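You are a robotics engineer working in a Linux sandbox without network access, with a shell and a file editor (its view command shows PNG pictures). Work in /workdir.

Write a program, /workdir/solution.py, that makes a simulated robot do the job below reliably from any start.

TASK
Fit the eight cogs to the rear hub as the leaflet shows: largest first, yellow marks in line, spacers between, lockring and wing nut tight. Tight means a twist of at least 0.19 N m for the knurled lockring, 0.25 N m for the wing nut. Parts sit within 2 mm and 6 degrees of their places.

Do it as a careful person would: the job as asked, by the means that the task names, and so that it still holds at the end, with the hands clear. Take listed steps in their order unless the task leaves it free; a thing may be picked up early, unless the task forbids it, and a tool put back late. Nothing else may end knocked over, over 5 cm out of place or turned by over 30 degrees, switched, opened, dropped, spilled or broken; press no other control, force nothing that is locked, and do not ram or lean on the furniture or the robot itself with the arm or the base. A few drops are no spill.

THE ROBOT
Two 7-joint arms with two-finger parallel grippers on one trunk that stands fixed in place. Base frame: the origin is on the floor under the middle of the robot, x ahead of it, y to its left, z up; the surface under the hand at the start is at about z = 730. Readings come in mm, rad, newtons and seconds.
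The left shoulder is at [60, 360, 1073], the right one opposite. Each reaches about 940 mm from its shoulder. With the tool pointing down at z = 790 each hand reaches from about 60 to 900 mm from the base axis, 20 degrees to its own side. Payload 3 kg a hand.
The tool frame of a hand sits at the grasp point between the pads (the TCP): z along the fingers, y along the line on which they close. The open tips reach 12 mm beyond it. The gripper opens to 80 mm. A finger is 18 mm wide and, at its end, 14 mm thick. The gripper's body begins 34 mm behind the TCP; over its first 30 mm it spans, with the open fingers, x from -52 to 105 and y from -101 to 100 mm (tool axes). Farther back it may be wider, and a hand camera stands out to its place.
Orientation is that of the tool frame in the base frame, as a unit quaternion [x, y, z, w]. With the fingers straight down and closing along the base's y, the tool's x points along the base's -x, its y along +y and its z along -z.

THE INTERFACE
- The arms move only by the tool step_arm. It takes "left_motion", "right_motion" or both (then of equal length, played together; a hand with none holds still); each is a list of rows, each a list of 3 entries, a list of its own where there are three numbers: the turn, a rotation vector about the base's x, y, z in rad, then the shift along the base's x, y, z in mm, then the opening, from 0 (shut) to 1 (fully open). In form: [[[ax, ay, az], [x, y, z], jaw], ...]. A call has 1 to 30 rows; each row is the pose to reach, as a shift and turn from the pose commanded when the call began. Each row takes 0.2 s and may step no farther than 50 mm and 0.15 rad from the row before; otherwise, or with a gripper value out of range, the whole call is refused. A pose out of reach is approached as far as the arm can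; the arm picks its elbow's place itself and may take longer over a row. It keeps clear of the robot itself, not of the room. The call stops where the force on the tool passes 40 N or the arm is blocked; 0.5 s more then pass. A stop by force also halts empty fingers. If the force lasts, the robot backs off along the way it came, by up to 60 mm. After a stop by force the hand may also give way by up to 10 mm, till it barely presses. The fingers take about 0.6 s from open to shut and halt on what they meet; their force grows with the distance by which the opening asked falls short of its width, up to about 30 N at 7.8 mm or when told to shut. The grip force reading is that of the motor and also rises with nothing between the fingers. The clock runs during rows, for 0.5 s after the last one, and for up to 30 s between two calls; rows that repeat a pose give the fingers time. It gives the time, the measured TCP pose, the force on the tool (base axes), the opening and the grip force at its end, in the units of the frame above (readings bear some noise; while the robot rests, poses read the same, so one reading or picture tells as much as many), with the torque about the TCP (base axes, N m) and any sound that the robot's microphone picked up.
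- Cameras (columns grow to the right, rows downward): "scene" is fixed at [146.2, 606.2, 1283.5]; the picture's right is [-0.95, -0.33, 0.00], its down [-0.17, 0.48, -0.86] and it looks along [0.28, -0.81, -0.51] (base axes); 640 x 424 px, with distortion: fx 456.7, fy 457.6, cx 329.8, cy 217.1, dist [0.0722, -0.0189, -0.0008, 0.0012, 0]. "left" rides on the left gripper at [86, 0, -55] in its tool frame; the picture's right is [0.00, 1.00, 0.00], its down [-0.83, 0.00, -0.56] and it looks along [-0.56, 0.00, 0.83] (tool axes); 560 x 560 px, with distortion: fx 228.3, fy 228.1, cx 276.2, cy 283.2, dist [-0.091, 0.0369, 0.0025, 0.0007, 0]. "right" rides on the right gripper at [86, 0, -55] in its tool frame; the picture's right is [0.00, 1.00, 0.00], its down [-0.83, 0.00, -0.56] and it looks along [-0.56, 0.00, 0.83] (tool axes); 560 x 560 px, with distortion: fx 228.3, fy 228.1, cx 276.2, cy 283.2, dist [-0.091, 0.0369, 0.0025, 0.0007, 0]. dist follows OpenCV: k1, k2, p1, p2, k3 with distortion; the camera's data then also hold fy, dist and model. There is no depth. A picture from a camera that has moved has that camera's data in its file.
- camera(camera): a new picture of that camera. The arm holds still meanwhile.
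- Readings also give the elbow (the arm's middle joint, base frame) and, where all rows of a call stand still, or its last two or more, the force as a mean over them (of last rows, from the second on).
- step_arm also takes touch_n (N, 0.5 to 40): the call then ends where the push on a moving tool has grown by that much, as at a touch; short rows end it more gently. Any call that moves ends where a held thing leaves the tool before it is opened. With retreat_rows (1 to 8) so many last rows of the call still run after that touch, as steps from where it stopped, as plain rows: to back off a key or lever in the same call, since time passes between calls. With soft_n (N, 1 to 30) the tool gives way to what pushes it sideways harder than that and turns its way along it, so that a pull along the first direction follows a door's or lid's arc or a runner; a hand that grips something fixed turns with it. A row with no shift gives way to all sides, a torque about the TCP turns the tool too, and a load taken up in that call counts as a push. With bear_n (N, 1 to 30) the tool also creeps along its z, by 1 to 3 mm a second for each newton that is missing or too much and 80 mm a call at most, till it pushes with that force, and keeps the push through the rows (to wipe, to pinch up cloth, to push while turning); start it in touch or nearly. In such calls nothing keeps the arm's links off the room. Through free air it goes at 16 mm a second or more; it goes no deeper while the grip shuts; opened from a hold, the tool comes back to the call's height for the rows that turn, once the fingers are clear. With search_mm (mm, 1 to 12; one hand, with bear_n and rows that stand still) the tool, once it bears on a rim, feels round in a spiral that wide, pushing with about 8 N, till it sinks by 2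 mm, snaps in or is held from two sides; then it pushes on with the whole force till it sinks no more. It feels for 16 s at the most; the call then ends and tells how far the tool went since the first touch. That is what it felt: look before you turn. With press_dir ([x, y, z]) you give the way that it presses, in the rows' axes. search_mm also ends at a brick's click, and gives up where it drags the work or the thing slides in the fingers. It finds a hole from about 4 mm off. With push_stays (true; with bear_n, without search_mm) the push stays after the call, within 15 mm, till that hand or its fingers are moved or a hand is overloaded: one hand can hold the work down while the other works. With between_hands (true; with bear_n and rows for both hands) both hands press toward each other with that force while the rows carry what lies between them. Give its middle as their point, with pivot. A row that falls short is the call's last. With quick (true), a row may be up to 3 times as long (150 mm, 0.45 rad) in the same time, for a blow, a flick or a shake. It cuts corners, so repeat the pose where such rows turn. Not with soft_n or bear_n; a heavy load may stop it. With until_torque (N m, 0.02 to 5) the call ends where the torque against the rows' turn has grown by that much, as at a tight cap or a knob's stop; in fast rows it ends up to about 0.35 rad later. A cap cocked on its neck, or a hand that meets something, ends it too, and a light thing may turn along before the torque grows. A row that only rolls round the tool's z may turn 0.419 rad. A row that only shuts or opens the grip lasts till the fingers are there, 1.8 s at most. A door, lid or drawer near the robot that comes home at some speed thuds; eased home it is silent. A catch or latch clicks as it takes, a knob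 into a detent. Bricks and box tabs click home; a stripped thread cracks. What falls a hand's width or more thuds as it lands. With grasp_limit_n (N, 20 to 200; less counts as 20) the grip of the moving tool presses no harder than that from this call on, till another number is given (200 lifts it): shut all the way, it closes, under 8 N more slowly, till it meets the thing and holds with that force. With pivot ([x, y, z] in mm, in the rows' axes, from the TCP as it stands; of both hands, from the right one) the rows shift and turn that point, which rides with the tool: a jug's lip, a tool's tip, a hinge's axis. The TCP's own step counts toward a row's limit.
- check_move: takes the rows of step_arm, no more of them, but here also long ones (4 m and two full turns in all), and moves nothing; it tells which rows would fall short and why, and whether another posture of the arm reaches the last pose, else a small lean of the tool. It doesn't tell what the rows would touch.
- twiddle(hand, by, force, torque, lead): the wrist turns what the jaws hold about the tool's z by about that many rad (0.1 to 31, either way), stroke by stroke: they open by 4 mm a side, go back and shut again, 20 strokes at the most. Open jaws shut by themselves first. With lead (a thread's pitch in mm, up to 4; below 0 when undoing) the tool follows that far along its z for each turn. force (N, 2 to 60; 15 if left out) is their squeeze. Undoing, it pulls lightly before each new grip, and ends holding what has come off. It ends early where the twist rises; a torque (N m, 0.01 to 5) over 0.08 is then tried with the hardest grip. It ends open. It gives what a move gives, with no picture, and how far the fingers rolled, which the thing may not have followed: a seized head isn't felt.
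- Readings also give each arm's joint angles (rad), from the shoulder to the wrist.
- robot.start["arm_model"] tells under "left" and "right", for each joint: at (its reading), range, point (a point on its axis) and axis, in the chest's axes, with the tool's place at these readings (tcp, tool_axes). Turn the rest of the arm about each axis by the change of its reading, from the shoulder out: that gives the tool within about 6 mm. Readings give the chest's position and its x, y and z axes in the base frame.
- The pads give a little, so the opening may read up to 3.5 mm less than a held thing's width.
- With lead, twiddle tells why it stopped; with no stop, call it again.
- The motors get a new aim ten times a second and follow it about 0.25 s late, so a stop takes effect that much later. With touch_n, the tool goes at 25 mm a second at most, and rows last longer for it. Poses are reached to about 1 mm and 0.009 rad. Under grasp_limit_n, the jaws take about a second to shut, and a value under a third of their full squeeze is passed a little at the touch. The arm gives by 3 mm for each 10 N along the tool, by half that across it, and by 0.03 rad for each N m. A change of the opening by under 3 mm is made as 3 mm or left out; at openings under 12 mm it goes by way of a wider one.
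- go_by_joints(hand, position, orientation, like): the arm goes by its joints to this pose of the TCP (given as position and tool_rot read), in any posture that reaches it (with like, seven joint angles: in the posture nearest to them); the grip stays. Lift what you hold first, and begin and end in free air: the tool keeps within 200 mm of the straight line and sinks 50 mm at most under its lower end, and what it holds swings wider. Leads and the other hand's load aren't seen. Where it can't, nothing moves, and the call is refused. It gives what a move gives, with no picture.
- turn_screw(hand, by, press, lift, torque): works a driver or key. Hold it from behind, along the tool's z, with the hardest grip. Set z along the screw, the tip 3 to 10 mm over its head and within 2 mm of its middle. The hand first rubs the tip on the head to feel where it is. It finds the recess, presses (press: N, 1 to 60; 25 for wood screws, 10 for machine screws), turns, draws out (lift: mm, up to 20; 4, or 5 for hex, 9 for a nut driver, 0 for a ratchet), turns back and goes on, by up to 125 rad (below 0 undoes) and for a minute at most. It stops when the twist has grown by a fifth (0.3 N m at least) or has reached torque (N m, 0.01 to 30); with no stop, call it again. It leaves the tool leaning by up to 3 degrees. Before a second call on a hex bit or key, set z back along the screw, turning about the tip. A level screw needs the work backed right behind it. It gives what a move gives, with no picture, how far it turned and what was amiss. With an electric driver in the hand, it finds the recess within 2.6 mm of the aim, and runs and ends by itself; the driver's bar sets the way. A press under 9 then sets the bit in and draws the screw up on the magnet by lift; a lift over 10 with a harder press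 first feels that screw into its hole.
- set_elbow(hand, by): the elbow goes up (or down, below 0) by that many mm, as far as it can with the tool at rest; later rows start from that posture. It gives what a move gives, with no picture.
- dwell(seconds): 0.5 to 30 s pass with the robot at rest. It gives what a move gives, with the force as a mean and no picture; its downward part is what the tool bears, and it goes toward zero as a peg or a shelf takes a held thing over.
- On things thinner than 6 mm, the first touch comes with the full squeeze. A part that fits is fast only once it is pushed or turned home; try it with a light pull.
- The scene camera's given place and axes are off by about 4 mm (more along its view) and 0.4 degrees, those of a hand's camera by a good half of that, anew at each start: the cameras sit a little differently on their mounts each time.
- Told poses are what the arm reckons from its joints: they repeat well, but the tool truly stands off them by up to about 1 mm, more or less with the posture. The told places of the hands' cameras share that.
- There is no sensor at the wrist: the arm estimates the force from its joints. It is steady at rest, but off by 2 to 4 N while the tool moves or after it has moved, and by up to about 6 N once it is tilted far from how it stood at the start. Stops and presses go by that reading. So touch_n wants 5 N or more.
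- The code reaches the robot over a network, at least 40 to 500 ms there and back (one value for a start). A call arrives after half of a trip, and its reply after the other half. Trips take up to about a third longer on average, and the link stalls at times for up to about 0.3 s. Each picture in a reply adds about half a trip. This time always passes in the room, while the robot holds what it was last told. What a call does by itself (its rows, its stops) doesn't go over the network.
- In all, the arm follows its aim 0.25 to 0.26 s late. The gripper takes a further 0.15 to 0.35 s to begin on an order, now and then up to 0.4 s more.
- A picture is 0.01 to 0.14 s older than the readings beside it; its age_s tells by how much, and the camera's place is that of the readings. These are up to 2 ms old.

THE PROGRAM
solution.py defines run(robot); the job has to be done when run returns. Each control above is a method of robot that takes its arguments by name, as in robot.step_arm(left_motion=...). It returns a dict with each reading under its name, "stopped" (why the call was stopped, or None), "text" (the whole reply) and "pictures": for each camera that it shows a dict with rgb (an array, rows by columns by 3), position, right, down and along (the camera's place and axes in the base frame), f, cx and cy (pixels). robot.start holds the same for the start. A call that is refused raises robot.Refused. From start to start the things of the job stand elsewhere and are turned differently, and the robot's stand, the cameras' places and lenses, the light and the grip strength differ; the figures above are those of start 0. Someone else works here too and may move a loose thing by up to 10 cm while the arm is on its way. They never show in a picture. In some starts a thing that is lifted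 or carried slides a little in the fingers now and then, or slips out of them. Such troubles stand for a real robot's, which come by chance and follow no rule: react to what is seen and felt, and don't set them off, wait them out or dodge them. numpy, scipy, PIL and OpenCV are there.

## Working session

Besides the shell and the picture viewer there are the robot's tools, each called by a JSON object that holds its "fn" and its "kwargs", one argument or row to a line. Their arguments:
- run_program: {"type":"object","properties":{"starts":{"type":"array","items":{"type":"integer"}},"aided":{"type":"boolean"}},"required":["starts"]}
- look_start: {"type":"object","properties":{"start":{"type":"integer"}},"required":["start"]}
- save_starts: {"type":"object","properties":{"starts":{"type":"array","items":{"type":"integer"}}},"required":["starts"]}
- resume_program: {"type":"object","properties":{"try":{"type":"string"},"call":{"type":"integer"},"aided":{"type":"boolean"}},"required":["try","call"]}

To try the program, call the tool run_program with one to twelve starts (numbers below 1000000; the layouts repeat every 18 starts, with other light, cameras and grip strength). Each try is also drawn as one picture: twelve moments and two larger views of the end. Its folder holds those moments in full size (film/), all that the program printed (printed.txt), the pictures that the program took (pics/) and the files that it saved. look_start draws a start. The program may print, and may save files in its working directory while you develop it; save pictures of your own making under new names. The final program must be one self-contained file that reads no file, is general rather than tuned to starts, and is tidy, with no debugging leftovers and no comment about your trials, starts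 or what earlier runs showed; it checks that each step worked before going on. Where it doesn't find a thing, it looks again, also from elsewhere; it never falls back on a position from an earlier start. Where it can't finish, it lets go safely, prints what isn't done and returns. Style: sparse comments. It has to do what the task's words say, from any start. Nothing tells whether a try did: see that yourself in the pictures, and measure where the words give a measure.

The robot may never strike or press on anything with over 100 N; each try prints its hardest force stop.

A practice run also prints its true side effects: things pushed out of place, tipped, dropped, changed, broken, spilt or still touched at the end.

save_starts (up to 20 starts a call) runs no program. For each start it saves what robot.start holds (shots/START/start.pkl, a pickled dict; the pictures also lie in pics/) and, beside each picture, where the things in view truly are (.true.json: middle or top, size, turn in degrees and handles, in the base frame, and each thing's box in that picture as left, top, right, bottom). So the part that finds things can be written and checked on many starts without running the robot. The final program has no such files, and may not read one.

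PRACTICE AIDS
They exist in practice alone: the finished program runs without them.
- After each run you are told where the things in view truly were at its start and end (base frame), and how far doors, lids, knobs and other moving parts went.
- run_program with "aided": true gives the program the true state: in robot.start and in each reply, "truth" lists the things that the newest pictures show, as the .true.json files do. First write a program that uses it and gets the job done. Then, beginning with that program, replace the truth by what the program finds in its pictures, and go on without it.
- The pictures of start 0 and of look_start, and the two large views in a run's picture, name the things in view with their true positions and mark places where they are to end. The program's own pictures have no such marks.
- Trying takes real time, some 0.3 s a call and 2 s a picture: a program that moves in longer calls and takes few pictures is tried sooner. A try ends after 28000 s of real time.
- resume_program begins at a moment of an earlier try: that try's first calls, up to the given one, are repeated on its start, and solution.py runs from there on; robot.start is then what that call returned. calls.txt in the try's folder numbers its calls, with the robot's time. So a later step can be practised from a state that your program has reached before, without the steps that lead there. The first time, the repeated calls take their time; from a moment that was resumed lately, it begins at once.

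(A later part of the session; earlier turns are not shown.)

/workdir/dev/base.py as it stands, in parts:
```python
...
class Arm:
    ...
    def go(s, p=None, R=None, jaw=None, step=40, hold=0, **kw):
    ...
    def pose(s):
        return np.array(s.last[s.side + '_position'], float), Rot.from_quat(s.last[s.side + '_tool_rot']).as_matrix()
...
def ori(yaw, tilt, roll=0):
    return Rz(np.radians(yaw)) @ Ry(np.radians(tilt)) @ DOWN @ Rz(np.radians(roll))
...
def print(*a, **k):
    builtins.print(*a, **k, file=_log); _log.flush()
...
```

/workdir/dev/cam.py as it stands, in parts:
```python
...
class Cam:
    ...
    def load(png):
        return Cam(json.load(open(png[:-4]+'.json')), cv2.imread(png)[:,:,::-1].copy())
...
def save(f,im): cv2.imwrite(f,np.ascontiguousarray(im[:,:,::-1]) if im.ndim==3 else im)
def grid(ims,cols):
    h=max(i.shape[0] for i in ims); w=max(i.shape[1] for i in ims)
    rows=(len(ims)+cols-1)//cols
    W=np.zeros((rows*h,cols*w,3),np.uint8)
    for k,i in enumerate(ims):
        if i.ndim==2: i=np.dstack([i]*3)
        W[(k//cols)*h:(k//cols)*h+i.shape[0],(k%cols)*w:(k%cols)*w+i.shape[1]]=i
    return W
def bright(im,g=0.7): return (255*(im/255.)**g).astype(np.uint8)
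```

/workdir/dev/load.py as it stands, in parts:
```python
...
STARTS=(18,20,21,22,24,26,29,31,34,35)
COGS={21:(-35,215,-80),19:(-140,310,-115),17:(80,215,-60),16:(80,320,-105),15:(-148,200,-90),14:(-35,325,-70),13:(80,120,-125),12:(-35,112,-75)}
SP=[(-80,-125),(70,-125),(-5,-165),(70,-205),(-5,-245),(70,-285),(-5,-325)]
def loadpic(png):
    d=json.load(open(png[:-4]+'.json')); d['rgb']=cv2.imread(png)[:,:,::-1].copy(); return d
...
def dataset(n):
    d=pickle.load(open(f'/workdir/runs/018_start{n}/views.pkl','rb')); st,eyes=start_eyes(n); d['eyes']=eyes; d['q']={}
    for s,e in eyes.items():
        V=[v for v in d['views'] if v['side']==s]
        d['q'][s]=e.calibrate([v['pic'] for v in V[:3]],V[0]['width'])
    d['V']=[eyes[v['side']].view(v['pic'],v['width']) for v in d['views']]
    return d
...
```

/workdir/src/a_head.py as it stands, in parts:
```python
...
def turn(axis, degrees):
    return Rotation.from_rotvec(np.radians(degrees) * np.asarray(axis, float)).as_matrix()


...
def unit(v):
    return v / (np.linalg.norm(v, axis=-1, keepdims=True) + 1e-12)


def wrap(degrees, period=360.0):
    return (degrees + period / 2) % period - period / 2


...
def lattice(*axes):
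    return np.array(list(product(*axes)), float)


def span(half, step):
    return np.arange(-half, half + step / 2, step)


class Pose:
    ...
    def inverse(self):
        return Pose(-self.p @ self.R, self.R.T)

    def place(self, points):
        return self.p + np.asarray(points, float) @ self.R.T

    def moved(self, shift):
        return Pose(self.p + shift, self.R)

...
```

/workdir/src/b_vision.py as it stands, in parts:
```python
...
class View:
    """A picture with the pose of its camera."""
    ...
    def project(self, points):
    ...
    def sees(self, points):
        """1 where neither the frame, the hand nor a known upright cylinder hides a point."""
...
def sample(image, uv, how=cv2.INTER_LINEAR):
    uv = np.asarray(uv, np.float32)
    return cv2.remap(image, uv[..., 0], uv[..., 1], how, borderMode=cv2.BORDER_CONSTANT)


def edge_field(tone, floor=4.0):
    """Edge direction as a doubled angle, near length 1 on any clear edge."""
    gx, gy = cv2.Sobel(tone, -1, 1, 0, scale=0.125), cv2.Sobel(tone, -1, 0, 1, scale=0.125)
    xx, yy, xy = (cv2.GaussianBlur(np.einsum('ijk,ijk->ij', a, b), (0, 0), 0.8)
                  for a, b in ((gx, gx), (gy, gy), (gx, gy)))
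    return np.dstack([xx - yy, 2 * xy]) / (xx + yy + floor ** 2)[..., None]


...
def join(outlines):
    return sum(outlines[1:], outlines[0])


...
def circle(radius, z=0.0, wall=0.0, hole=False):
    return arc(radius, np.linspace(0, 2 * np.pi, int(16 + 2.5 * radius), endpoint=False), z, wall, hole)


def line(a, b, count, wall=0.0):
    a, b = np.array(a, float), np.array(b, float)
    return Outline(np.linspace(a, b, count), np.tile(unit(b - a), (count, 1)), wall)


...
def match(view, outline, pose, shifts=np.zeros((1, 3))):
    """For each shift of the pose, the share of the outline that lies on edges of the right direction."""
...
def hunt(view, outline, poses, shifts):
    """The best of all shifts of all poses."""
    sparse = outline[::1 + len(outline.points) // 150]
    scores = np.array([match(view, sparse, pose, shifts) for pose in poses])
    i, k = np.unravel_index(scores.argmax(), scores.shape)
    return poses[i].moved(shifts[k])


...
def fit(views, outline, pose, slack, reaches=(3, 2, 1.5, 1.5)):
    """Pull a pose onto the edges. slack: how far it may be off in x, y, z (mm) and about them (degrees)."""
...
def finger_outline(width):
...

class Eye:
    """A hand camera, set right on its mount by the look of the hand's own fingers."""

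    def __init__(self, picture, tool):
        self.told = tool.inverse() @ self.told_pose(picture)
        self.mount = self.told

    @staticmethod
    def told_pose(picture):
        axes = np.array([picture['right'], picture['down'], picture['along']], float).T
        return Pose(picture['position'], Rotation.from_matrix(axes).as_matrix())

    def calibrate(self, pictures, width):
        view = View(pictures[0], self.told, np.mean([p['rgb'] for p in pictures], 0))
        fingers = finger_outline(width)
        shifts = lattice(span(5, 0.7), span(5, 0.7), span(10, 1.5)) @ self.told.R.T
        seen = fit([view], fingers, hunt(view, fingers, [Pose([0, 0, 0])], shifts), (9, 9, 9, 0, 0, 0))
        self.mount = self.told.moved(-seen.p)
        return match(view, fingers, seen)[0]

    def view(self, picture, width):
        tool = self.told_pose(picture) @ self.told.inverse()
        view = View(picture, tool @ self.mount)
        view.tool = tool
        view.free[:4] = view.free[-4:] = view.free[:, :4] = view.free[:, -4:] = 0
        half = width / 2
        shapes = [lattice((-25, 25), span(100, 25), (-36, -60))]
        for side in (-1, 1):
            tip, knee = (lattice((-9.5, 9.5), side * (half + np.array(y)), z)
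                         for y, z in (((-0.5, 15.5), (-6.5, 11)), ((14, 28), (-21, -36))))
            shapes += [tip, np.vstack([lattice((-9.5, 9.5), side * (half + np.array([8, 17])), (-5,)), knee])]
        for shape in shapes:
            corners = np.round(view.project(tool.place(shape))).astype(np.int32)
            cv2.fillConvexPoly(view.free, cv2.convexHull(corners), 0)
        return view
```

```bash
cd /workdir; cat runs/019_start0/log.txt | cut -c1-420; head -14 runs/019_start26/log.txt
```

```text
right start (array([-0.7, -0.8, -1.3]), array([-26.84, -26.82,  86.93]))
[ 0.  -1.2  0.8] [ 0.   0.  -0.1] [ 0.   0.  -0.1] [ 0.  0.  0.  0. -0.  0.  0.] cam-tool [-0.7 -0.9 -1.6] [-26.86 -26.8   86.93] 2.0
[-0.3 -0.1  0.1] [ 0.   0.  -0.1] [ 0.  -0.1  0. ] [0. 0. 0. 0. 0. 0. 0.] cam-tool [-0.5 -0.5 -1.2] [-26.85 -26.82  86.96] 2.0
[-0.1 -0.6  0.1] [-0.1  0.3 -0.3] [ 0.   0.1 -0.1] [ 0.  0.  0. -0. -0.  0.  0.] cam-tool [-0.75 -0.69 -1.7 ] [-26.85 -26.81  86.98] 2.0
[-0.3 -0.8  0.3] [ 0.1  0.3 -0.2] [ 0.   0.3 -0.1] [ 0.    0.    0.    0.   -0.   -0.    0.01] cam-tool [-1.15 -0.69 -1.4 ] [-26.88 -26.81  87.  ] 2.0
[-1.1 -0.2  0.5] [1.  0.4 0.1] [0.3 0.3 0.1] [ 0.    0.    0.   -0.   -0.   -0.    0.01] cam-tool [-1.15 -0.89 -1.4 ] [-26.88 -26.82  87.  ] 2.0
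[ 0.1  0.4 -0.1] [-0.1 -0.5  0.5] [0. 0. 0.] [ 0. -0.  0.  0. -0.  0.  0.] cam-tool [-0.69 -0.63 -1.13] [-26.82 -26.77  87.06] 2.0
left start (array([0.41, 0.07, 0.27]), array([-26.82, -26.77,  87.05]))
[-0.6 -0.1  0.5] [ 0.3  0.2 -0.4] [0.2 0.1 0.1] [ 0.  0.  0.  0.  0.  0. -0.] cam-tool [0.11 0.07 0.47] [-26.81 -26.79  87.05] 2.0
[-0.1 -0.1 -0.5] [-0.1  0.1  0.3] [0.  0.1 0. ] [0. 0. 0. 0. 0. 0. 0.] cam-tool [0.41 0.17 0.47] [-26.8  -26.78  87.04] 2.0
[0.2 0.2 0.4] [ 0.  -0.1 -0.2] [-0.2 -0.1  0. ] [ 0.  0.  0. -0. -0.  0. -0.] cam-tool [-0.26 -0.15  0.17] [-26.69 -26.89  86.98] 2.0
[ 0.1 -0.2 -0.2] [0.3 0.1 0.1] [ 0.  -0.2  0. ] [ 0.  0.  0. -0. -0.  0.  0.] cam-tool [-0.56 -0.15  0.07] [-26.71 -26.9   86.98] 2.0
[-0.7 -0.5  0.7] [ 0.4 -0.3 -0.2] [ 0.3 -0.3  0. ] [ 0.  0.  0. -0. -0. -0.  0.] cam-tool [-0.25 -0.08  0.15] [-26.75 -26.9   87.05] 1.9
[ 0.3 -0.1  0.4] [-0.3  0.1 -0.1] [ 0.   0.1 -0.1] [-0.  0.  0.  0.  0.  0.  0.] cam-tool [ 0.17 -0.16  0.08] [-26.92 -26.89  87.01] 2.0
dict_keys(['stopped', 'text', 'taken', 'truth', 'pictures']) taken
{'stopped': None, 'text': 'right hand would fall short: row 2 (row 2: joint 4 at its end (1 is at the shoulder); short by 177.0 mm and 1.274 rad; no clear posture reaches the last pose from here; it does with the tool turned by [0.0, 0.262, 0.0] rad about the base axes)', 'right hand would fall short': 'row 2 (row 2: joint 4 at its end (1 is at the shoulder); short by 177.0 mm and 1.274 rad; no clear posture reaches 
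time_s: 55.0
left_position: [480.0, 300.0, 1000.3]
left_tool_rot: [0.001, 1.0, 0.001, -0.003]
left_ft_force: [0.7, -2.5, 0.9]
left_wrist_torque: [0.21, -0.12, 0.18]
left_width: 79.9
left_finger_force: 0.1
left_joint angles: [0.169, -0.272, -0.028, 2.564, -0.012, 0.853, 0.15]
left_elbow: [54.9, 363.1, 1400.1]
right_position: [480.3, -250.4, 1000.5]
right_tool_rot: [0.677, 0.676, 0.208, -0.205]
right_ft_force: [0.7, -0.1, 0.2]
right_wrist_torque: [-0.12, -0.1, -0.16]
right_width: 79.9
right_finger_force: 0.1
right_joint angles: [-0.571, -0.284, 0.623, 2.55, 0.925, 1.035, 1.025]
right_elbow: [64.8, -306.1, 1394.9]
chest position: [0.1, -0.0, 1073.0]
chest axes: [[1.0, 0.0, 0.0], [0.0, 1.0, 0.0], [0.0, 0.0, 1.0]] 27.9
right start (array([-0.8 , -0.23, -1.3 ]), array([-26.78, -26.78,  87.19]))
[-0.5  0.5 -0.1] [ 0.7 -0.6  0.2] [ 0.3 -0.2  0.1] [ 0.    0.   -0.    0.    0.    0.   -0.01] cam-tool [-0.7  -0.13 -1.3 ] [-26.8  -26.77  87.19] 2.2
[-0.6  0.1 -0.4] [-0.1 -0.1  0.3] [0.  0.  0.1] [0. 0. 0. 0. 0. 0. 0.] cam-tool [-0.5  -0.23 -1.4 ] [-26.79 -26.78  87.21] 2.2
[-0.5 -0.2 -0.1] [0.  0.2 0.1] [-0.1  0.2  0. ] [ 0.  0.  0.  0. -0.  0. -0.] cam-tool [-0.96 -0.22 -1.29] [-26.72 -26.82  87.19] 2.2
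[0.2 0.1 0. ] [-0.9 -0.2  0. ] [0.1 0.1 0. ] [ 0. -0.  0.  0. -0.  0.  0.] cam-tool [-0.86 -0.22 -1.39] [-26.73 -26.83  87.18] 2.2
[-0.8  0.1 -0.2] [ 0.4 -0.2  0. ] [0.1 0.1 0.1] [-0.    0.    0.   -0.   -0.01 -0.    0.01] cam-tool [-0.82 -0.23 -1.34] [-26.7  -26.82  87.15] 2.2
[-0.3 -0.2  0.3] [ 0.   0.1 -0.1] [ 0.1  0.1 -0.1] [0. 0. 0. 0. 0. 0. 0.] cam-tool [-0.6  -0.21 -1.3 ] [-26.81 -26.81  87.18] 2.1
left start (array([-0.1, -0.1,  0.3]), array([-26.81, -26.76,  87.13]))
[-0.4 -0.5  0.1] [0. 0. 0.] [-0.1  0.   0. ] [ 0.  0.  0.  0.  0.  0. -0.] cam-tool [0.2 0.  0.3] [-26.82 -26.77  87.14] 2.2
[-0.1 -0.6 -0.1] [-0.1  0.1  0.1] [0.  0.1 0. ] [ 0. -0.  0.  0.  0.  0.  0.] cam-tool [0.2 0.  0. ] [-26.83 -26.79  87.13] 2.1
[ 0.   0.  -0.4] [ 0.1 -0.2 -0.2] [0.  0.  0.1] [ 0.  0.  0. -0. -0.  0. -0.] cam-tool [-0.56  0.1   0.44] [-26.76 -26.85  87.2 ] 2.1
[0.3 0.1 0. ] [-0.1 -0.5  0. ] [-0.1 -0.1 -0.1] [ 0.  0.  0. -0.  0.  0.  0.] cam-tool [-0.57 -0.06  0.33] [-26.78 -26.87  87.09] 2.2
[-1.  -0.1  0.1] [ 0.5 -0.4  0. ] [ 0.2 -0.3  0. ] [ 0.  0.  0. -0. -0.  0.  0.] cam-tool [-0.17  0.11  0.28] [-26.92 -26.83  87.09] 2.1
[ 0.  -1.1 -0.4] [-0.1  0.3  0. ] [-0.1  0.   0. ] [ 0. -0.  0.  0.  0.  0.  0.] cam-tool [ 0.2  -0.08  0.1 ] [-26.75 -26.79  87.14] 2.2
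```

```bash
cd /workdir; python3 - <<'E'
s=open('src/b_vision.py').read()
a=s.index('class Eye:'); 
s=s[:a]+'''class Eye:
    """A hand camera, set right on its mount by the look of the hand's own fingers."""

    def __init__(self, picture, tool):
        axes = np.array([picture['right'], picture['down'], picture['along']], float).T
        self.told = self.mount = tool.inverse() @ Pose(picture['position'], Rotation.from_matrix(axes).as_matrix())

    def calibrate(self, pictures, width):
        view = View(pictures[0], self.told, np.mean([p['rgb'] for p in pictures], 0))
        fingers = finger_outline(width)
        shifts = lattice(span(6, 0.75), span(6, 0.75), span(12, 1.5)) @ self.told.R.T
        seen = fit([view], fingers, hunt(view, fingers, [Pose([0, 0, 0])], shifts), (9, 9, 9, 0, 0, 0))
        self.mount = self.told.moved(-seen.p)
        return match(view, fingers, seen)[0]

    def view(self, picture, tool, width):
        view = View(picture, tool @ self.mount)
        view.free[:4] = view.free[-4:] = view.free[:, :4] = view.free[:, -4:] = 0
        shapes = [lattice((-25, 25), span(100, 25), (-36, -60))]
        for side in (-1, 1):
            tip, neck, knee = (lattice((-9.5, 9.5), side * (width / 2 + np.array(y)), z) for y, z in
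                               (((-0.5, 15.5), (-6.5, 11)), ((8, 17), (-5,)), ((14, 28), (-21, -36))))
            shapes += [tip, np.vstack([neck, knee])]
        for shape in shapes:
            corners = np.round(view.project(tool.place(shape))).astype(np.int32)
            cv2.fillConvexPoly(view.free, cv2.convexHull(corners), 0)
        return view
'''
open('src/b_vision.py','w').write(s)
s=open('dev/load.py').read()
s=s.replace("d['V']=[eyes[v['side']].view(v['pic'],v['width']) for v in d['views']]","d['V']=[eyes[v['side']].view(v['pic'],toolof(v['pic'],v['side']),v['width']) for v in d['views']]")
s+='''
_a=np.radians(34.18); MOUNT=Pose([85.7,0,-55.1],np.array([[0,1,0],[-np.cos(_a),0,-np.sin(_a)],[-np.sin(_a),0,np.cos(_a)]]).T)
def campose(p): return Pose(p['position'],Rotation.from_matrix(np.array([p['right'],p['down'],p['along']],float).T).as_matrix())
def toolof(pic,side): return (campose(pic)@MOUNT.inverse()).moved([0.8,0.4,1.35] if side=='right' else [0,0,-0.2])
def runeyes(folder):
    eyes={}
    for s in('left','right'):
        p=loadpic(f'{folder}/pics/000_{s}.png'); eyes[s]=Eye(p,toolof(p,s)); eyes[s].q=eyes[s].calibrate([p],80)
    return eyes
'''
open('dev/load.py','w').write(s)
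E
cat > /tmp/t.py <<'E'
exec(open('/workdir/dev/load.py').read())
rs=np.arange(3,33,0.25); zs=np.arange(750,912,0.5); acc=np.zeros((len(zs),len(rs))); N=0
block=join([line((-40,-48,752),(-40,48,752),30),line((40,-48,752),(40,48,752),30),line((-38,50,752),(38,50,752),24),line((-38,-50,752),(38,-50,752),24)])
m=circle(29,828)+circle(17,870)+block
a=np.linspace(0,2*np.pi,48,endpoint=False)
for n in STARTS:
    d=dataset(n)
    for i in (4,5,6,8,9):
        v=d['V'][i]; H=Pose(d['H']); v.solids=[(d['H'],17,830,870),(d['H'],29,825,828),(d['H'],5,870,905)]
        H=fit([v],m,H,(2,2,0,0,0,0)) if i!=6 else H
        v.solids=[]
        for k,z in enumerate(zs):
            P=H.p+np.stack([rs[:,None]*np.cos(a),rs[:,None]*np.sin(a),z+0*rs[:,None]*a],-1); T=np.stack([-np.sin(a),np.cos(a),0*a],-1)
            uv=v.project(P); t=unit(v.project(P+0.3*T)-uv); nn=np.stack([t[...,1],-t[...,0]],-1)
            g=np.linalg.norm(sample(v.tone,uv+0.5*nn)-sample(v.tone,uv-0.5*nn),axis=2)
            acc[k]+=np.minimum(g,20).mean(1)
        N+=1
acc/=N
from scipy.ndimage import maximum_filter
pk=np.argwhere((acc==maximum_filter(acc,(7,5)))&(acc>np.percentile(acc,88)))
for k,j in pk: print('z',zs[k],'r',rs[j],round(acc[k,j],1),end=' | ')
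save('/tmp/m.png',cv2.resize(np.clip((acc[::-1]-acc.min())/(acc.max()-acc.min())*255,0,255).astype(np.uint8),None,fx=3,fy=2.5))
E
time python3 /tmp/t.py
```

```text
z 777.0 r 29.0 11.0 | z 822.0 r 16.75 8.5 | z 826.5 r 18.25 8.3 | z 829.0 r 29.25 11.7 | z 836.5 r 17.25 10.2 | z 837.0 r 3.0 8.3 | z 843.5 r 3.0 9.4 | z 848.0 r 17.75 8.5 | z 857.0 r 6.75 10.7 | z 857.0 r 17.75 9.1 | z 864.0 r 3.0 10.3 | z 865.5 r 8.25 8.7 | z 869.5 r 5.5 11.0 | z 870.5 r 16.75 10.0 | z 871.0 r 14.25 13.0 | z 873.5 r 5.0 12.3 | z 873.5 r 8.0 11.6 | z 888.5 r 5.75 10.1 | z 891.0 r 6.0 10.1 | z 894.5 r 3.5 8.1 | z 896.0 r 5.5 10.5 | z 899.0 r 3.25 9.1 | z 907.0 r 4.25 13.0 | 
real	0m14.604s
user	0m14.459s
sys	0m0.352s
```

View /tmp/m.png

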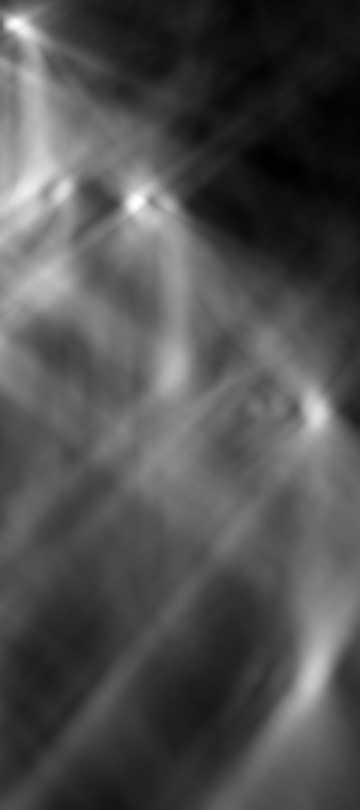

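```bash
cd /workdir; cat > src/c_parts.py <<'E'


# ---------------------------------------------------------------- parts

TABLE = 730.0
MAT = TABLE + 9
BLOCK_TOP = TABLE + 22
FLANGE_TOP = TABLE + 98.5
FIRST_SEAT = TABLE + 105
FREEHUB_TOP = TABLE + 140.5
AXLE_TOP = TABLE + 176.5
STACK_PITCH = 4.6
TEETH = (21, 19, 17, 16, 15, 14, 13, 12)
TOOTH = ((0, 1.2, 1.5, 2.0, 2.5, 3.0, 3.5, 4.0, 4.5, 5.0, 5.5, 6.4),
         (1.45, 1.45, 0.8, -0.3, -1.4, -2.27, -2.9, -3.55, -3.9, -4.05, -4.17, -4.25))


def pitch_radius(teeth):
    return 6.35 / np.sin(np.pi / teeth)


def cog_outline(teeth):
    """x runs along the yellow mark."""
    radius, pitch = pitch_radius(teeth), 2 * np.pi / teeth

    def rim(a):
        return radius + np.interp(abs(wrap(a - np.pi / 2, pitch)) * radius, *TOOTH)
    flank = np.array([-6.2, -5.2, -4.2, -3.3, -2.7, -2.2, -1.75, -0.5, 0.5, 1.75, 2.2, 2.7, 3.3, 4.2, 5.2]) / radius
    splines = np.arange(9)[:, None] * 40.0
    return (arc(rim, (np.pi / 2 + np.arange(teeth)[:, None] * pitch + flank).ravel(), 0.8, 1.6)
            + arc(16, np.radians(splines + [-3, 3]).ravel(), 0.8, 1.6, hole=True)
            + arc(17, np.radians(splines + [14, 20, 26]).ravel(), 0.8, 1.6, hole=True))


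def ring_outline(radius, bore, height):
    return circle(radius, height / 2, height) + circle(bore, height / 2, height, hole=True)


def plan(view, area, z):
    """The picture redrawn from above at height z, one pixel to the millimetre, and where it is valid."""
    (x0, x1), (y0, y1) = area
    xs, ys = np.meshgrid(np.arange(x0, x1, dtype=np.float32), np.arange(y0, y1, dtype=np.float32), indexing='ij')
    uv = view.project(np.dstack([xs, ys, np.full_like(xs, z)]))
    return sample(view.tone, uv, cv2.INTER_CUBIC), cv2.erode(sample(view.free, uv), np.ones((5, 5)))


def ring_map(views, area, z, radii):
    """How well circles of these radii at height z fit round each point of an area."""
    reach = int(max(radii)) + 3
    offset = span(reach, 1.0)[:, None] * 1j + span(reach, 1.0)
    band = sum(np.exp(-0.5 * ((abs(offset) - r) / 0.7) ** 2) for r in radii)
    band = (band / band.sum()).astype(np.float32)
    want = (band * np.exp(2j * np.angle(offset))).astype(np.complex64)
    total = seen = 0
    for view in views:
        tone, valid = plan(view, area, z)
        field = edge_field(tone) * valid[..., None]
        total += cv2.filter2D(field[..., 0], -1, want.real) + cv2.filter2D(field[..., 1], -1, want.imag)
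        seen += cv2.filter2D(valid, -1, band)
    return total / np.maximum(seen + 0.3, 1)


def peaks(score, area, count, floor):
    tops = np.argwhere((score == cv2.dilate(score, np.ones((11, 11)))) & (score > floor))
    tops = tops[np.argsort(-score[tuple(tops.T)])][:count]
    return tops + [area[0][0], area[1][0]]
E
cat > /tmp/t.py <<'E'
exec(open('/workdir/dev/load.py').read())
import time
area=((230,780),(-600,450))
for n in STARTS:
    d=dataset(n); V=d['V']; H=d['H']; t=time.time()
    m=sum(ring_map(V[:2],area,z,r) for z,r in ((FLANGE_TOP,[29]),(FREEHUB_TOP,[14.25,16.75]),(AXLE_TOP,[4.25]),(777,[29])))/4
    p=peaks(m,area,3,0); print(n,'hub',[(tuple((a-H[:2]).astype(int).tolist()),round(float(m[tuple(a-[230,-600])]),2)) for a in p],round(time.time()-t,2))
    mid=[V[i] for i in (2,3,4,8)]
    if n in (18,26,22):
      for name,z,r,k in (('cog',762.8,[14.5,16.5],11),('spacer',758,[21,17.5],9),('ring',753,[20.3],3),('sleeve',757,[9,5.3],4),('washer',753,[11,5],4),('nut',751,[10,5],4)):
        m=ring_map(mid,area,z,r); p=peaks(m,area,k,0)
        print('   ',name,' '.join('(%d,%d)%.2f'%(*(a-H[:2]),m[tuple(a-[230,-600])]) for a in p))
E
time python3 /tmp/t.py
```

```text
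18 hub [((1, 1), 0.44), ((68, -113), 0.28), ((17, -139), 0.21)] 1.07
    cog (81,320)0.70 (82,121)0.69 (-34,216)0.68 (-139,309)0.66 (-35,325)0.66 (-34,112)0.63 (-147,200)0.63 (81,217)0.62 (70,-123)0.56 (-77,-123)0.56 (-3,-162)0.56
    spacer (-78,-125)0.77 (-4,-165)0.75 (71,-124)0.75 (71,-204)0.74 (-3,-324)0.74 (-3,-244)0.74 (72,-284)0.71 (-136,98)0.44 (83,119)0.40
    ring (-2,-327)0.74 (-3,-245)0.73 (-79,-125)0.71
    sleeve (-169,38)0.68 (-152,-267)0.54 (232,173)0.52 (-137,-61)0.47
    washer (-155,-268)0.60 (-139,-61)0.57 (236,174)0.49 (-172,36)0.49
    nut (-156,-269)0.72 (238,175)0.51 (-139,-60)0.51 (-174,35)0.42
20 hub [((3, 0), 0.39), ((69, -198), 0.24), ((18, -226), 0.22)] 1.01
21 hub [((-1, 0), 0.35), ((53, -268), 0.23), ((1, -236), 0.22)] 0.98
22 hub [((1, 0), 0.35), ((69, -199), 0.26), ((17, -225), 0.24)] 0.95
    cog (-140,309)0.70 (-36,324)0.69 (79,319)0.69 (81,121)0.65 (-35,216)0.65 (-35,112)0.62 (-148,200)0.62 (-77,-123)0.60 (-3,-162)0.60 (71,-123)0.60 (70,-202)0.59
    spacer (-3,-164)0.79 (-78,-125)0.78 (72,-124)0.77 (72,-204)0.77 (-2,-324)0.76 (-3,-244)0.76 (72,-283)0.74 (-136,99)0.56 (-34,327)0.42
    ring (-5,-326)0.76 (75,-285)0.73 (-4,-246)0.68
    sleeve (-116,-281)0.62 (-137,-60)0.54 (-139,99)0.39 (-3,-234)0.35
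    washer (-118,-282)0.71 (-139,-60)0.51 (-141,98)0.34 (184,165)0.33
    nut (-119,-283)0.77 (-140,-59)0.46 (-143,98)0.32 (185,167)0.30
24 hub [((1, 0), 0.38), ((-13, -156), 0.24), ((34, -129), 0.2)] 0.95
26 hub [((0, 1), 0.39), ((65, -197), 0.24), ((14, -225), 0.23)] 0.94
    cog (81,320)0.72 (-140,310)0.72 (-35,326)0.70 (-35,216)0.69 (80,121)0.69 (-36,113)0.67 (-149,202)0.67 (80,217)0.64 (-5,-321)0.59 (-5,-162)0.58 (68,-201)0.56
    spacer (-5,-164)0.79 (-80,-125)0.78 (69,-204)0.77 (69,-124)0.76 (-5,-244)0.75 (-5,-324)0.75 (70,-284)0.72 (-137,100)0.50 (81,118)0.41
    ring (-4,-327)0.74 (-81,-124)0.72 (-7,-246)0.72
    sleeve (11,178)0.79 (-137,-267)0.61 (-139,-60)0.52 (224,-27)0.37
    washer (-139,-268)0.69 (-141,-60)0.58 (11,179)0.54 (-140,101)0.43
    nut (-140,-269)0.74 (-142,-59)0.54 (11,178)0.48 (-142,100)0.36
29 hub [((0, -1), 0.37), ((16, -227), 0.23), ((68, -198), 0.22)] 1.03
31 hub [((0, -1), 0.39), ((66, -198), 0.24), ((14, -225), 0.23)] 0.96
34 hub [((0, -1), 0.36), ((33, -199), 0.21), ((-14, -227), 0.21)] 0.94
35 hub [((0, 0), 0.43), ((-52, -112), 0.25), ((52, -112), 0.24)] 0.94
real	0m20.353s
user	0m20.509s
sys	0m1.438s
```

```bash
cd /workdir; cat > /tmp/t.py <<'E'
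exec(open('/workdir/dev/load.py').read())
from collections import defaultdict
S=defaultdict(list); area=((230,780),(-600,450)); truth={}
def col(v,P):
    P=np.array(P,float); ok=v.sees(P)>0
    if ok.mean()<0.9: return None
    c=np.log(np.median(sample(v.tone,v.project(P)[None])[0],0)**2/255+3)
    return np.array([c[0]-c[2],c[1]-(c[0]+c[2])/2,c.mean()])
for n in STARTS:
    d=dataset(n); V=d['V']; H=d['H']; mid=[V[i] for i in (2,3,4,8)]
    def near(z,r,c,w):
        ar=((int(c[0]-w),int(c[0]+w)),(int(c[1]-w),int(c[1]+w))); m=ring_map(mid,ar,z,r); return np.r_[peaks(m,ar,1,-1)[0],z]
    ring=near(753,[20.3],H+[-140,100,0],45); nut=near(751,[10,5],H+[-145,-262,0],45); truth[n]=dict(ring=ring,nut=nut)
    print(n,ring-H,nut-H)
    for v in V[2:]:
        v.solids=[(H,29,770,829),(H,17,830,870),(H,5,870,906)]
        mats=[c for c in (col(v,H+circle(8).points+[x,y,739]) for x in (-170,-90,20,100) for y in range(-350,370,40)) if c is not None]
        mat=np.median(mats,0); S['mat abs'].append(mat); S['mat']+=[m-mat for m in mats]
        def add(k,P):
            c=col(v,P)
            if c is not None and np.linalg.norm(np.mean(P,0)-v.pose.p)<340: S[k].append(c-mat)
        for x,y in SP: add('red',H+[x,y,758]+circle(19.2).points)
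        for t,(x,y,a) in COGS.items():
            add('cog',H+[x,y,762.8]+circle(19).points); add('wood',H+[x,y,763]+circle(9).points)
            if t>15: add('yellow',H+[x,y,762.8]+np.linspace(20,26,5)[:,None]*turn(Z,a-90)[:,0])
        add('ring',ring+circle(15).points); add('nut',nut+circle(7.5).points); add('washer',H+[-140,-60,753]+circle(8).points); add('peg',H+[-140,-60,753]+circle(2).points)
        if n!=22: add('sleeve',d['sleeve']+[0,0,9]+circle(7.2).points)
        add('block',H+[0,0,752]+np.array([[-35,45,0],[-35,-45,0],[-35,40,0]])); add('table',H+[135,-200,730]+circle(5).points)
for k,a in S.items(): a=np.array(a); print(k.ljust(8),len(a),*[np.percentile(a[:,j],[2,15,50,85,98]) for j in range(3)])
pickle.dump(truth,open('/tmp/truth.pkl','wb'))
E
time python3 /tmp/t.py
```

```text
18 [-138.   99.  753.] [-156. -269.  751.]
20 [-153.   96.  753.] [-151. -257.  751.]
21 [-132.  120.  753.] [-140. -269.  751.]
22 [-139.   99.  753.] [-119. -283.  751.]
24 [-125.  117.  753.] [-127. -260.  751.]
26 [-140.  100.  753.] [-140. -269.  751.]
29 [-140.  100.  753.] [-140. -271.  751.]
31 [-132.  117.  753.] [-141. -270.  751.]
34 [-133.  116.  753.] [-140. -272.  751.]
35 [-140.  100.  753.] [-139. -270.  751.]
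mat abs  130 [-0.43 -0.38 -0.31 -0.22 -0.19] [-0.01 -0.    0.01  0.02  0.03] [3.62 3.7  3.82 3.93 4.01]
mat      4821 [-0.09 -0.03  0.    0.2   1.04] [-0.15 -0.01  0.    0.02  0.09] [-0.65 -0.23  0.    0.17  0.53]
cog      278 [0.43 0.52 0.57 0.63 0.73] [0.01 0.04 0.05 0.07 0.1 ] [0.02 0.2  0.48 0.75 1.34]
wood     306 [0.77 0.98 1.08 1.13 1.2 ] [0.01 0.04 0.07 0.09 0.1 ] [0.13 0.2  0.34 0.49 0.76]
yellow   117 [1.48 2.23 2.47 2.73 2.97] [0.32 0.65 0.75 0.88 1.  ] [-0.02  0.11  0.26  0.41  0.69]
red      278 [1.18 1.38 1.58 1.97 2.16] [-0.56 -0.48 -0.44 -0.39 -0.25] [-0.75 -0.57 -0.28  0.08  0.38]
nut      30 [1.33 1.37 1.49 1.68 1.8 ] [0.22 0.26 0.3  0.37 0.42] [-0.51 -0.38 -0.01  0.28  0.52]
table    23 [-0.02 -0.01  0.02  0.07  0.2 ] [-0.01  0.    0.01  0.02  0.04] [-0.15 -0.1  -0.04  0.04  0.14]
ring     41 [0.23 0.35 0.4  0.49 0.52] [-0.04 -0.01  0.01  0.03  0.06] [-1.8  -1.68 -1.51 -0.32  0.14]
sleeve   48 [0.34 0.38 0.42 0.45 0.49] [-0.    0.01  0.02  0.03  0.04] [-0.12  0.04  0.42  0.85  1.43]
washer   77 [0.29 0.35 0.39 0.43 0.48] [-0.02 -0.02 -0.    0.02  0.03] [-0.74 -0.53 -0.12  0.41  0.72]
peg      82 [0.65 0.88 0.96 1.09 1.21] [-0.03  0.02  0.04  0.07  0.09] [-0.45  0.14  0.39  0.55  0.66]
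block    43 [-0.17 -0.15 -0.07  0.04  0.09] [0.   0.02 0.05 0.06 0.08] [0.   0.06 0.21 0.41 0.51]
real	0m5.300s
user	0m5.144s
sys	0m0.369s
```

```bash
cd /workdir; cat > /tmp/t.py <<'E'
exec(open('/workdir/dev/load.py').read())
d=dataset(22); ims=[]
for i in (3,8,13,14):
    v=d['V'][i]; u=v.project(np.array([265.,-247,739])).astype(int); u=np.clip(u,50,510)
    ims.append(cv2.resize(bright(v.rgb[u[1]-50:u[1]+50,u[0]-50:u[0]+50],0.6),None,fx=4,fy=4,interpolation=cv2.INTER_CUBIC))
save('/tmp/m.png',grid(ims,4))
for n in range(18):
    T=json.load(open(glob.glob(f'/workdir/shots/{n}/pics/*scene.true.json')[0])); 
    if isinstance(T,dict): T=T.get('things',T)
    for t in T:
        if 'sleeve' in t['name'] and n in(4,8): print(n,t)
E
python3 /tmp/t.py; grep -h "sleeve" runs/018_start22/printed.txt | head -3; ls shots/4 shots/4/pics
```

```text
4 {'name': 'axle sleeve', 'centre': [265.0, -247.0, 739.0], 'size': [18.0, 18.0, 18.0], 'yaw': 88.0, 'tilt': 90, 'foot_top_z': [728.0, 749.0], 'box': [234, 357, 251, 374]}
8 {'name': 'axle sleeve', 'centre': [491.0, 113.0, 748.0], 'size': [18.0, 18.0, 18.0], 'yaw': -179.0, 'tilt': 0, 'foot_top_z': [739.0, 757.0], 'box': [273, 289, 284, 303]}
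shots/4:
pics
start.pkl

shots/4/pics:
000_left.json
000_left.png
000_left.true.json
000_right.json
000_right.png
000_right.true.json
000_scene.json
000_scene.png
000_scene.true.json
```

View /tmp/m.png

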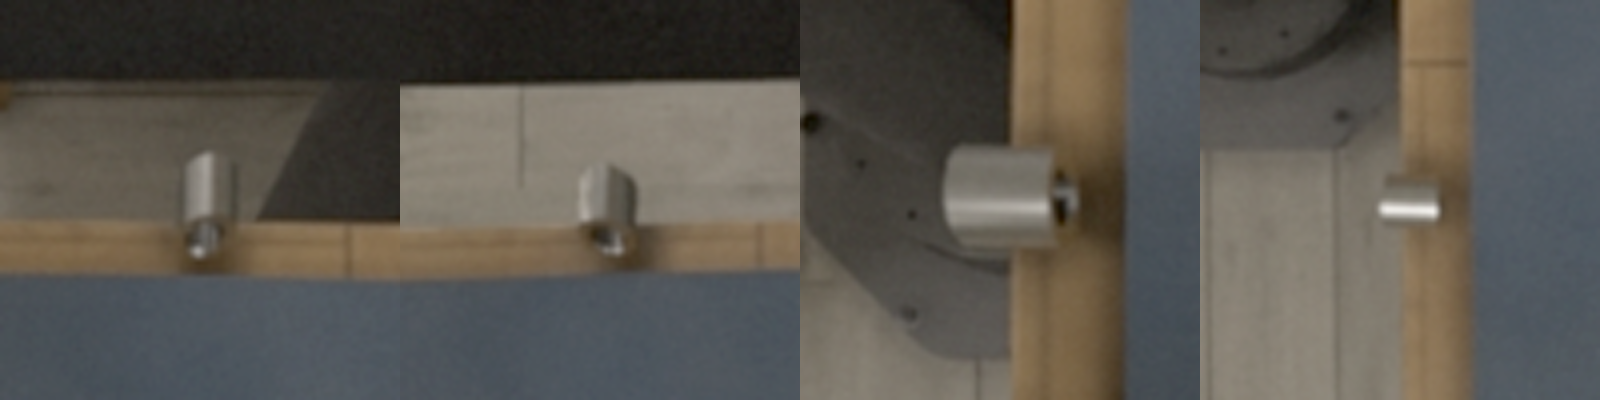

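```bash
cd /workdir; grep -rhoE "\{[^{}]*leaflet[^{}]*\}" runs/*/log.txt runs/*/printed.txt shots/*/pics/*.true.json 2>/dev/null | sort -u | head -5; grep -l leaflet shots/*/pics/*.true.json | head -3
cp dev/base.py solution.py; cat >> solution.py <<'E'
def run(robot):
    L, R = Arm(robot, 'left'), Arm(robot, 'right')
    meta = []
    def snap(A):
        meta.append(dict(side=A.side, L=L.pose(), R=R.pose(), pic=robot.camera(camera=A.side)['pictures'][A.side]))
    L.go([450, 300, 1050], ori(0, 0)); snap(L)
    L.go([450, 190, 980], ori(90, 90), hold=2)
    for yaw in (0, 90, -60):
        R.go([450, -30, 1000], ori(yaw, 0), hold=2); snap(L)
    R.go([450, -350, 1050], ori(0, 0))
    L.go([620, 330, 900], ori(90, 70), hold=2); snap(L)
    L.go([450, 350, 1050], ori(0, 0))
    R.go([590, -300, 880], ori(-90, 70), hold=2); snap(R)
    pickle.dump(meta, open('views.pkl', 'wb'))
E
```

```text
(no output)
```

{"fn": "run_program", "kwargs": {
  "starts": [26],
  "aided": true
}}

```text
start 26: the program ran to its end; ended at 33 s after 15 calls; force stops 0; side effects: none; picture: runs/020_start26/film.png
truly, at the start (base frame, mm): twenty-one tooth cog middle [445.0, 150.0, 762.0], turned -80.0 degrees; cog spacer middle [550.0, -190.0, 756.0], turned -90.0 degrees; nineteen tooth cog middle [340.0, 245.0, 762.0], turned -115.0 degrees; cog spacer middle [550.0, -270.0, 756.0], turned -90.0 degrees; seventeen tooth cog middle [560.0, 150.0, 762.0], turned -60.0 degrees; cog spacer middle [550.0, -350.0, 756.0], turned -90.0 degrees; sixteen tooth cog middle [560.0, 255.0, 762.0], turned -105.0 degrees; cog spacer middle [475.0, -230.0, 756.0], turned -90.0 degrees; fifteen tooth cog middle [332.0, 135.0, 762.0], turned -90.0 degrees; cog spacer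 middle [475.0, -310.0, 756.0], turned -90.0 degrees; fourteen tooth cog middle [445.0, 260.0, 762.0], turned -70.0 degrees; cog spacer middle [475.0, -390.0, 756.0], turned -90.0 degrees; thirteen tooth cog middle [560.0, 55.0, 762.0], turned -125.0 degrees; cog spacer middle [400.0, -190.0, 756.0], turned -90.0 degrees; twelve tooth cog middle [445.0, 47.0, 762.0], turned -75.0 degrees; axle sleeve middle [491.0, 113.0, 748.0], turned -179.0 degrees
truly, at the end (base frame, mm): twenty-one tooth cog middle [445.0, 150.0, 762.0], turned -80.0 degrees; cog spacer middle [550.0, -190.0, 756.0], turned -90.0 degrees; nineteen tooth cog middle [340.0, 245.0, 762.0], turned -115.0 degrees; cog spacer middle [550.0, -270.0, 756.0], turned -90.0 degrees; seventeen tooth cog middle [560.0, 150.0, 762.0], turned -60.0 degrees; cog spacer middle [550.0, -350.0, 756.0], turned -90.0 degrees; sixteen tooth cog middle [560.0, 255.0, 762.0], turned -105.0 degrees; cog spacer middle [475.0, -230.0, 756.0], turned -90.0 degrees; fifteen tooth cog middle [332.0, 135.0, 762.0], turned -90.0 degrees; cog spacer middle [475.0, -310.0, 756.0], turned -90.0 degrees; fourteen tooth cog middle [445.0, 260.0, 762.0], turned -70.0 degrees; cog spacer middle [475.0, -390.0, 756.0], turned -90.0 degrees; thirteen tooth cog middle [560.0, 55.0, 762.0], turned -125.0 degrees; cog spacer middle [400.0, -190.0, 756.0], turned -90.0 degrees; twelve tooth cog middle [445.0, 47.0, 762.0], turned -75.0 degrees; axle sleeve middle [491.0, 113.0, 748.0], turned -179.0 degrees
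```

```bash
cd /workdir; cat > /tmp/t.py <<'E'
exec(open('/workdir/dev/load.py').read())
from cam import Cam
M=pickle.load(open('/workdir/runs/020_start26/views.pkl','rb')); eyes=runeyes('/workdir/runs/020_start26'); ims=[]
for m,ex in ((M[1],X),(M[2],Y)):
    v=eyes['left'].view(m['pic'],Pose(*m['L']),80); T=Pose(*m['R'])
    a=np.arange(-130,130,1/3); b=np.arange(-190,30,1/3)
    P=T.place(a[None,:,None]*ex+b[:,None,None]*Z)
    im=bright(sample(v.rgb,v.project(P),cv2.INTER_CUBIC),0.6); print(T.inverse().place(v.pose.p))
    for k in range(-120,130,20):
        for z in range(-180,30,20): cv2.circle(im,((k+130)*3,(z+190)*3),2,(255,0,0) if k and z else (0,255,0),-1)
    ims.append(im)
ims+= [bright(M[4]['pic']['rgb']),bright(M[5]['pic']['rgb'])]
save('/tmp/m.png',grid(ims,2))
E
python3 /tmp/t.py
```

```text
[  1.43 278.72 -67.19]
[-278.63    1.58  -67.48]
```

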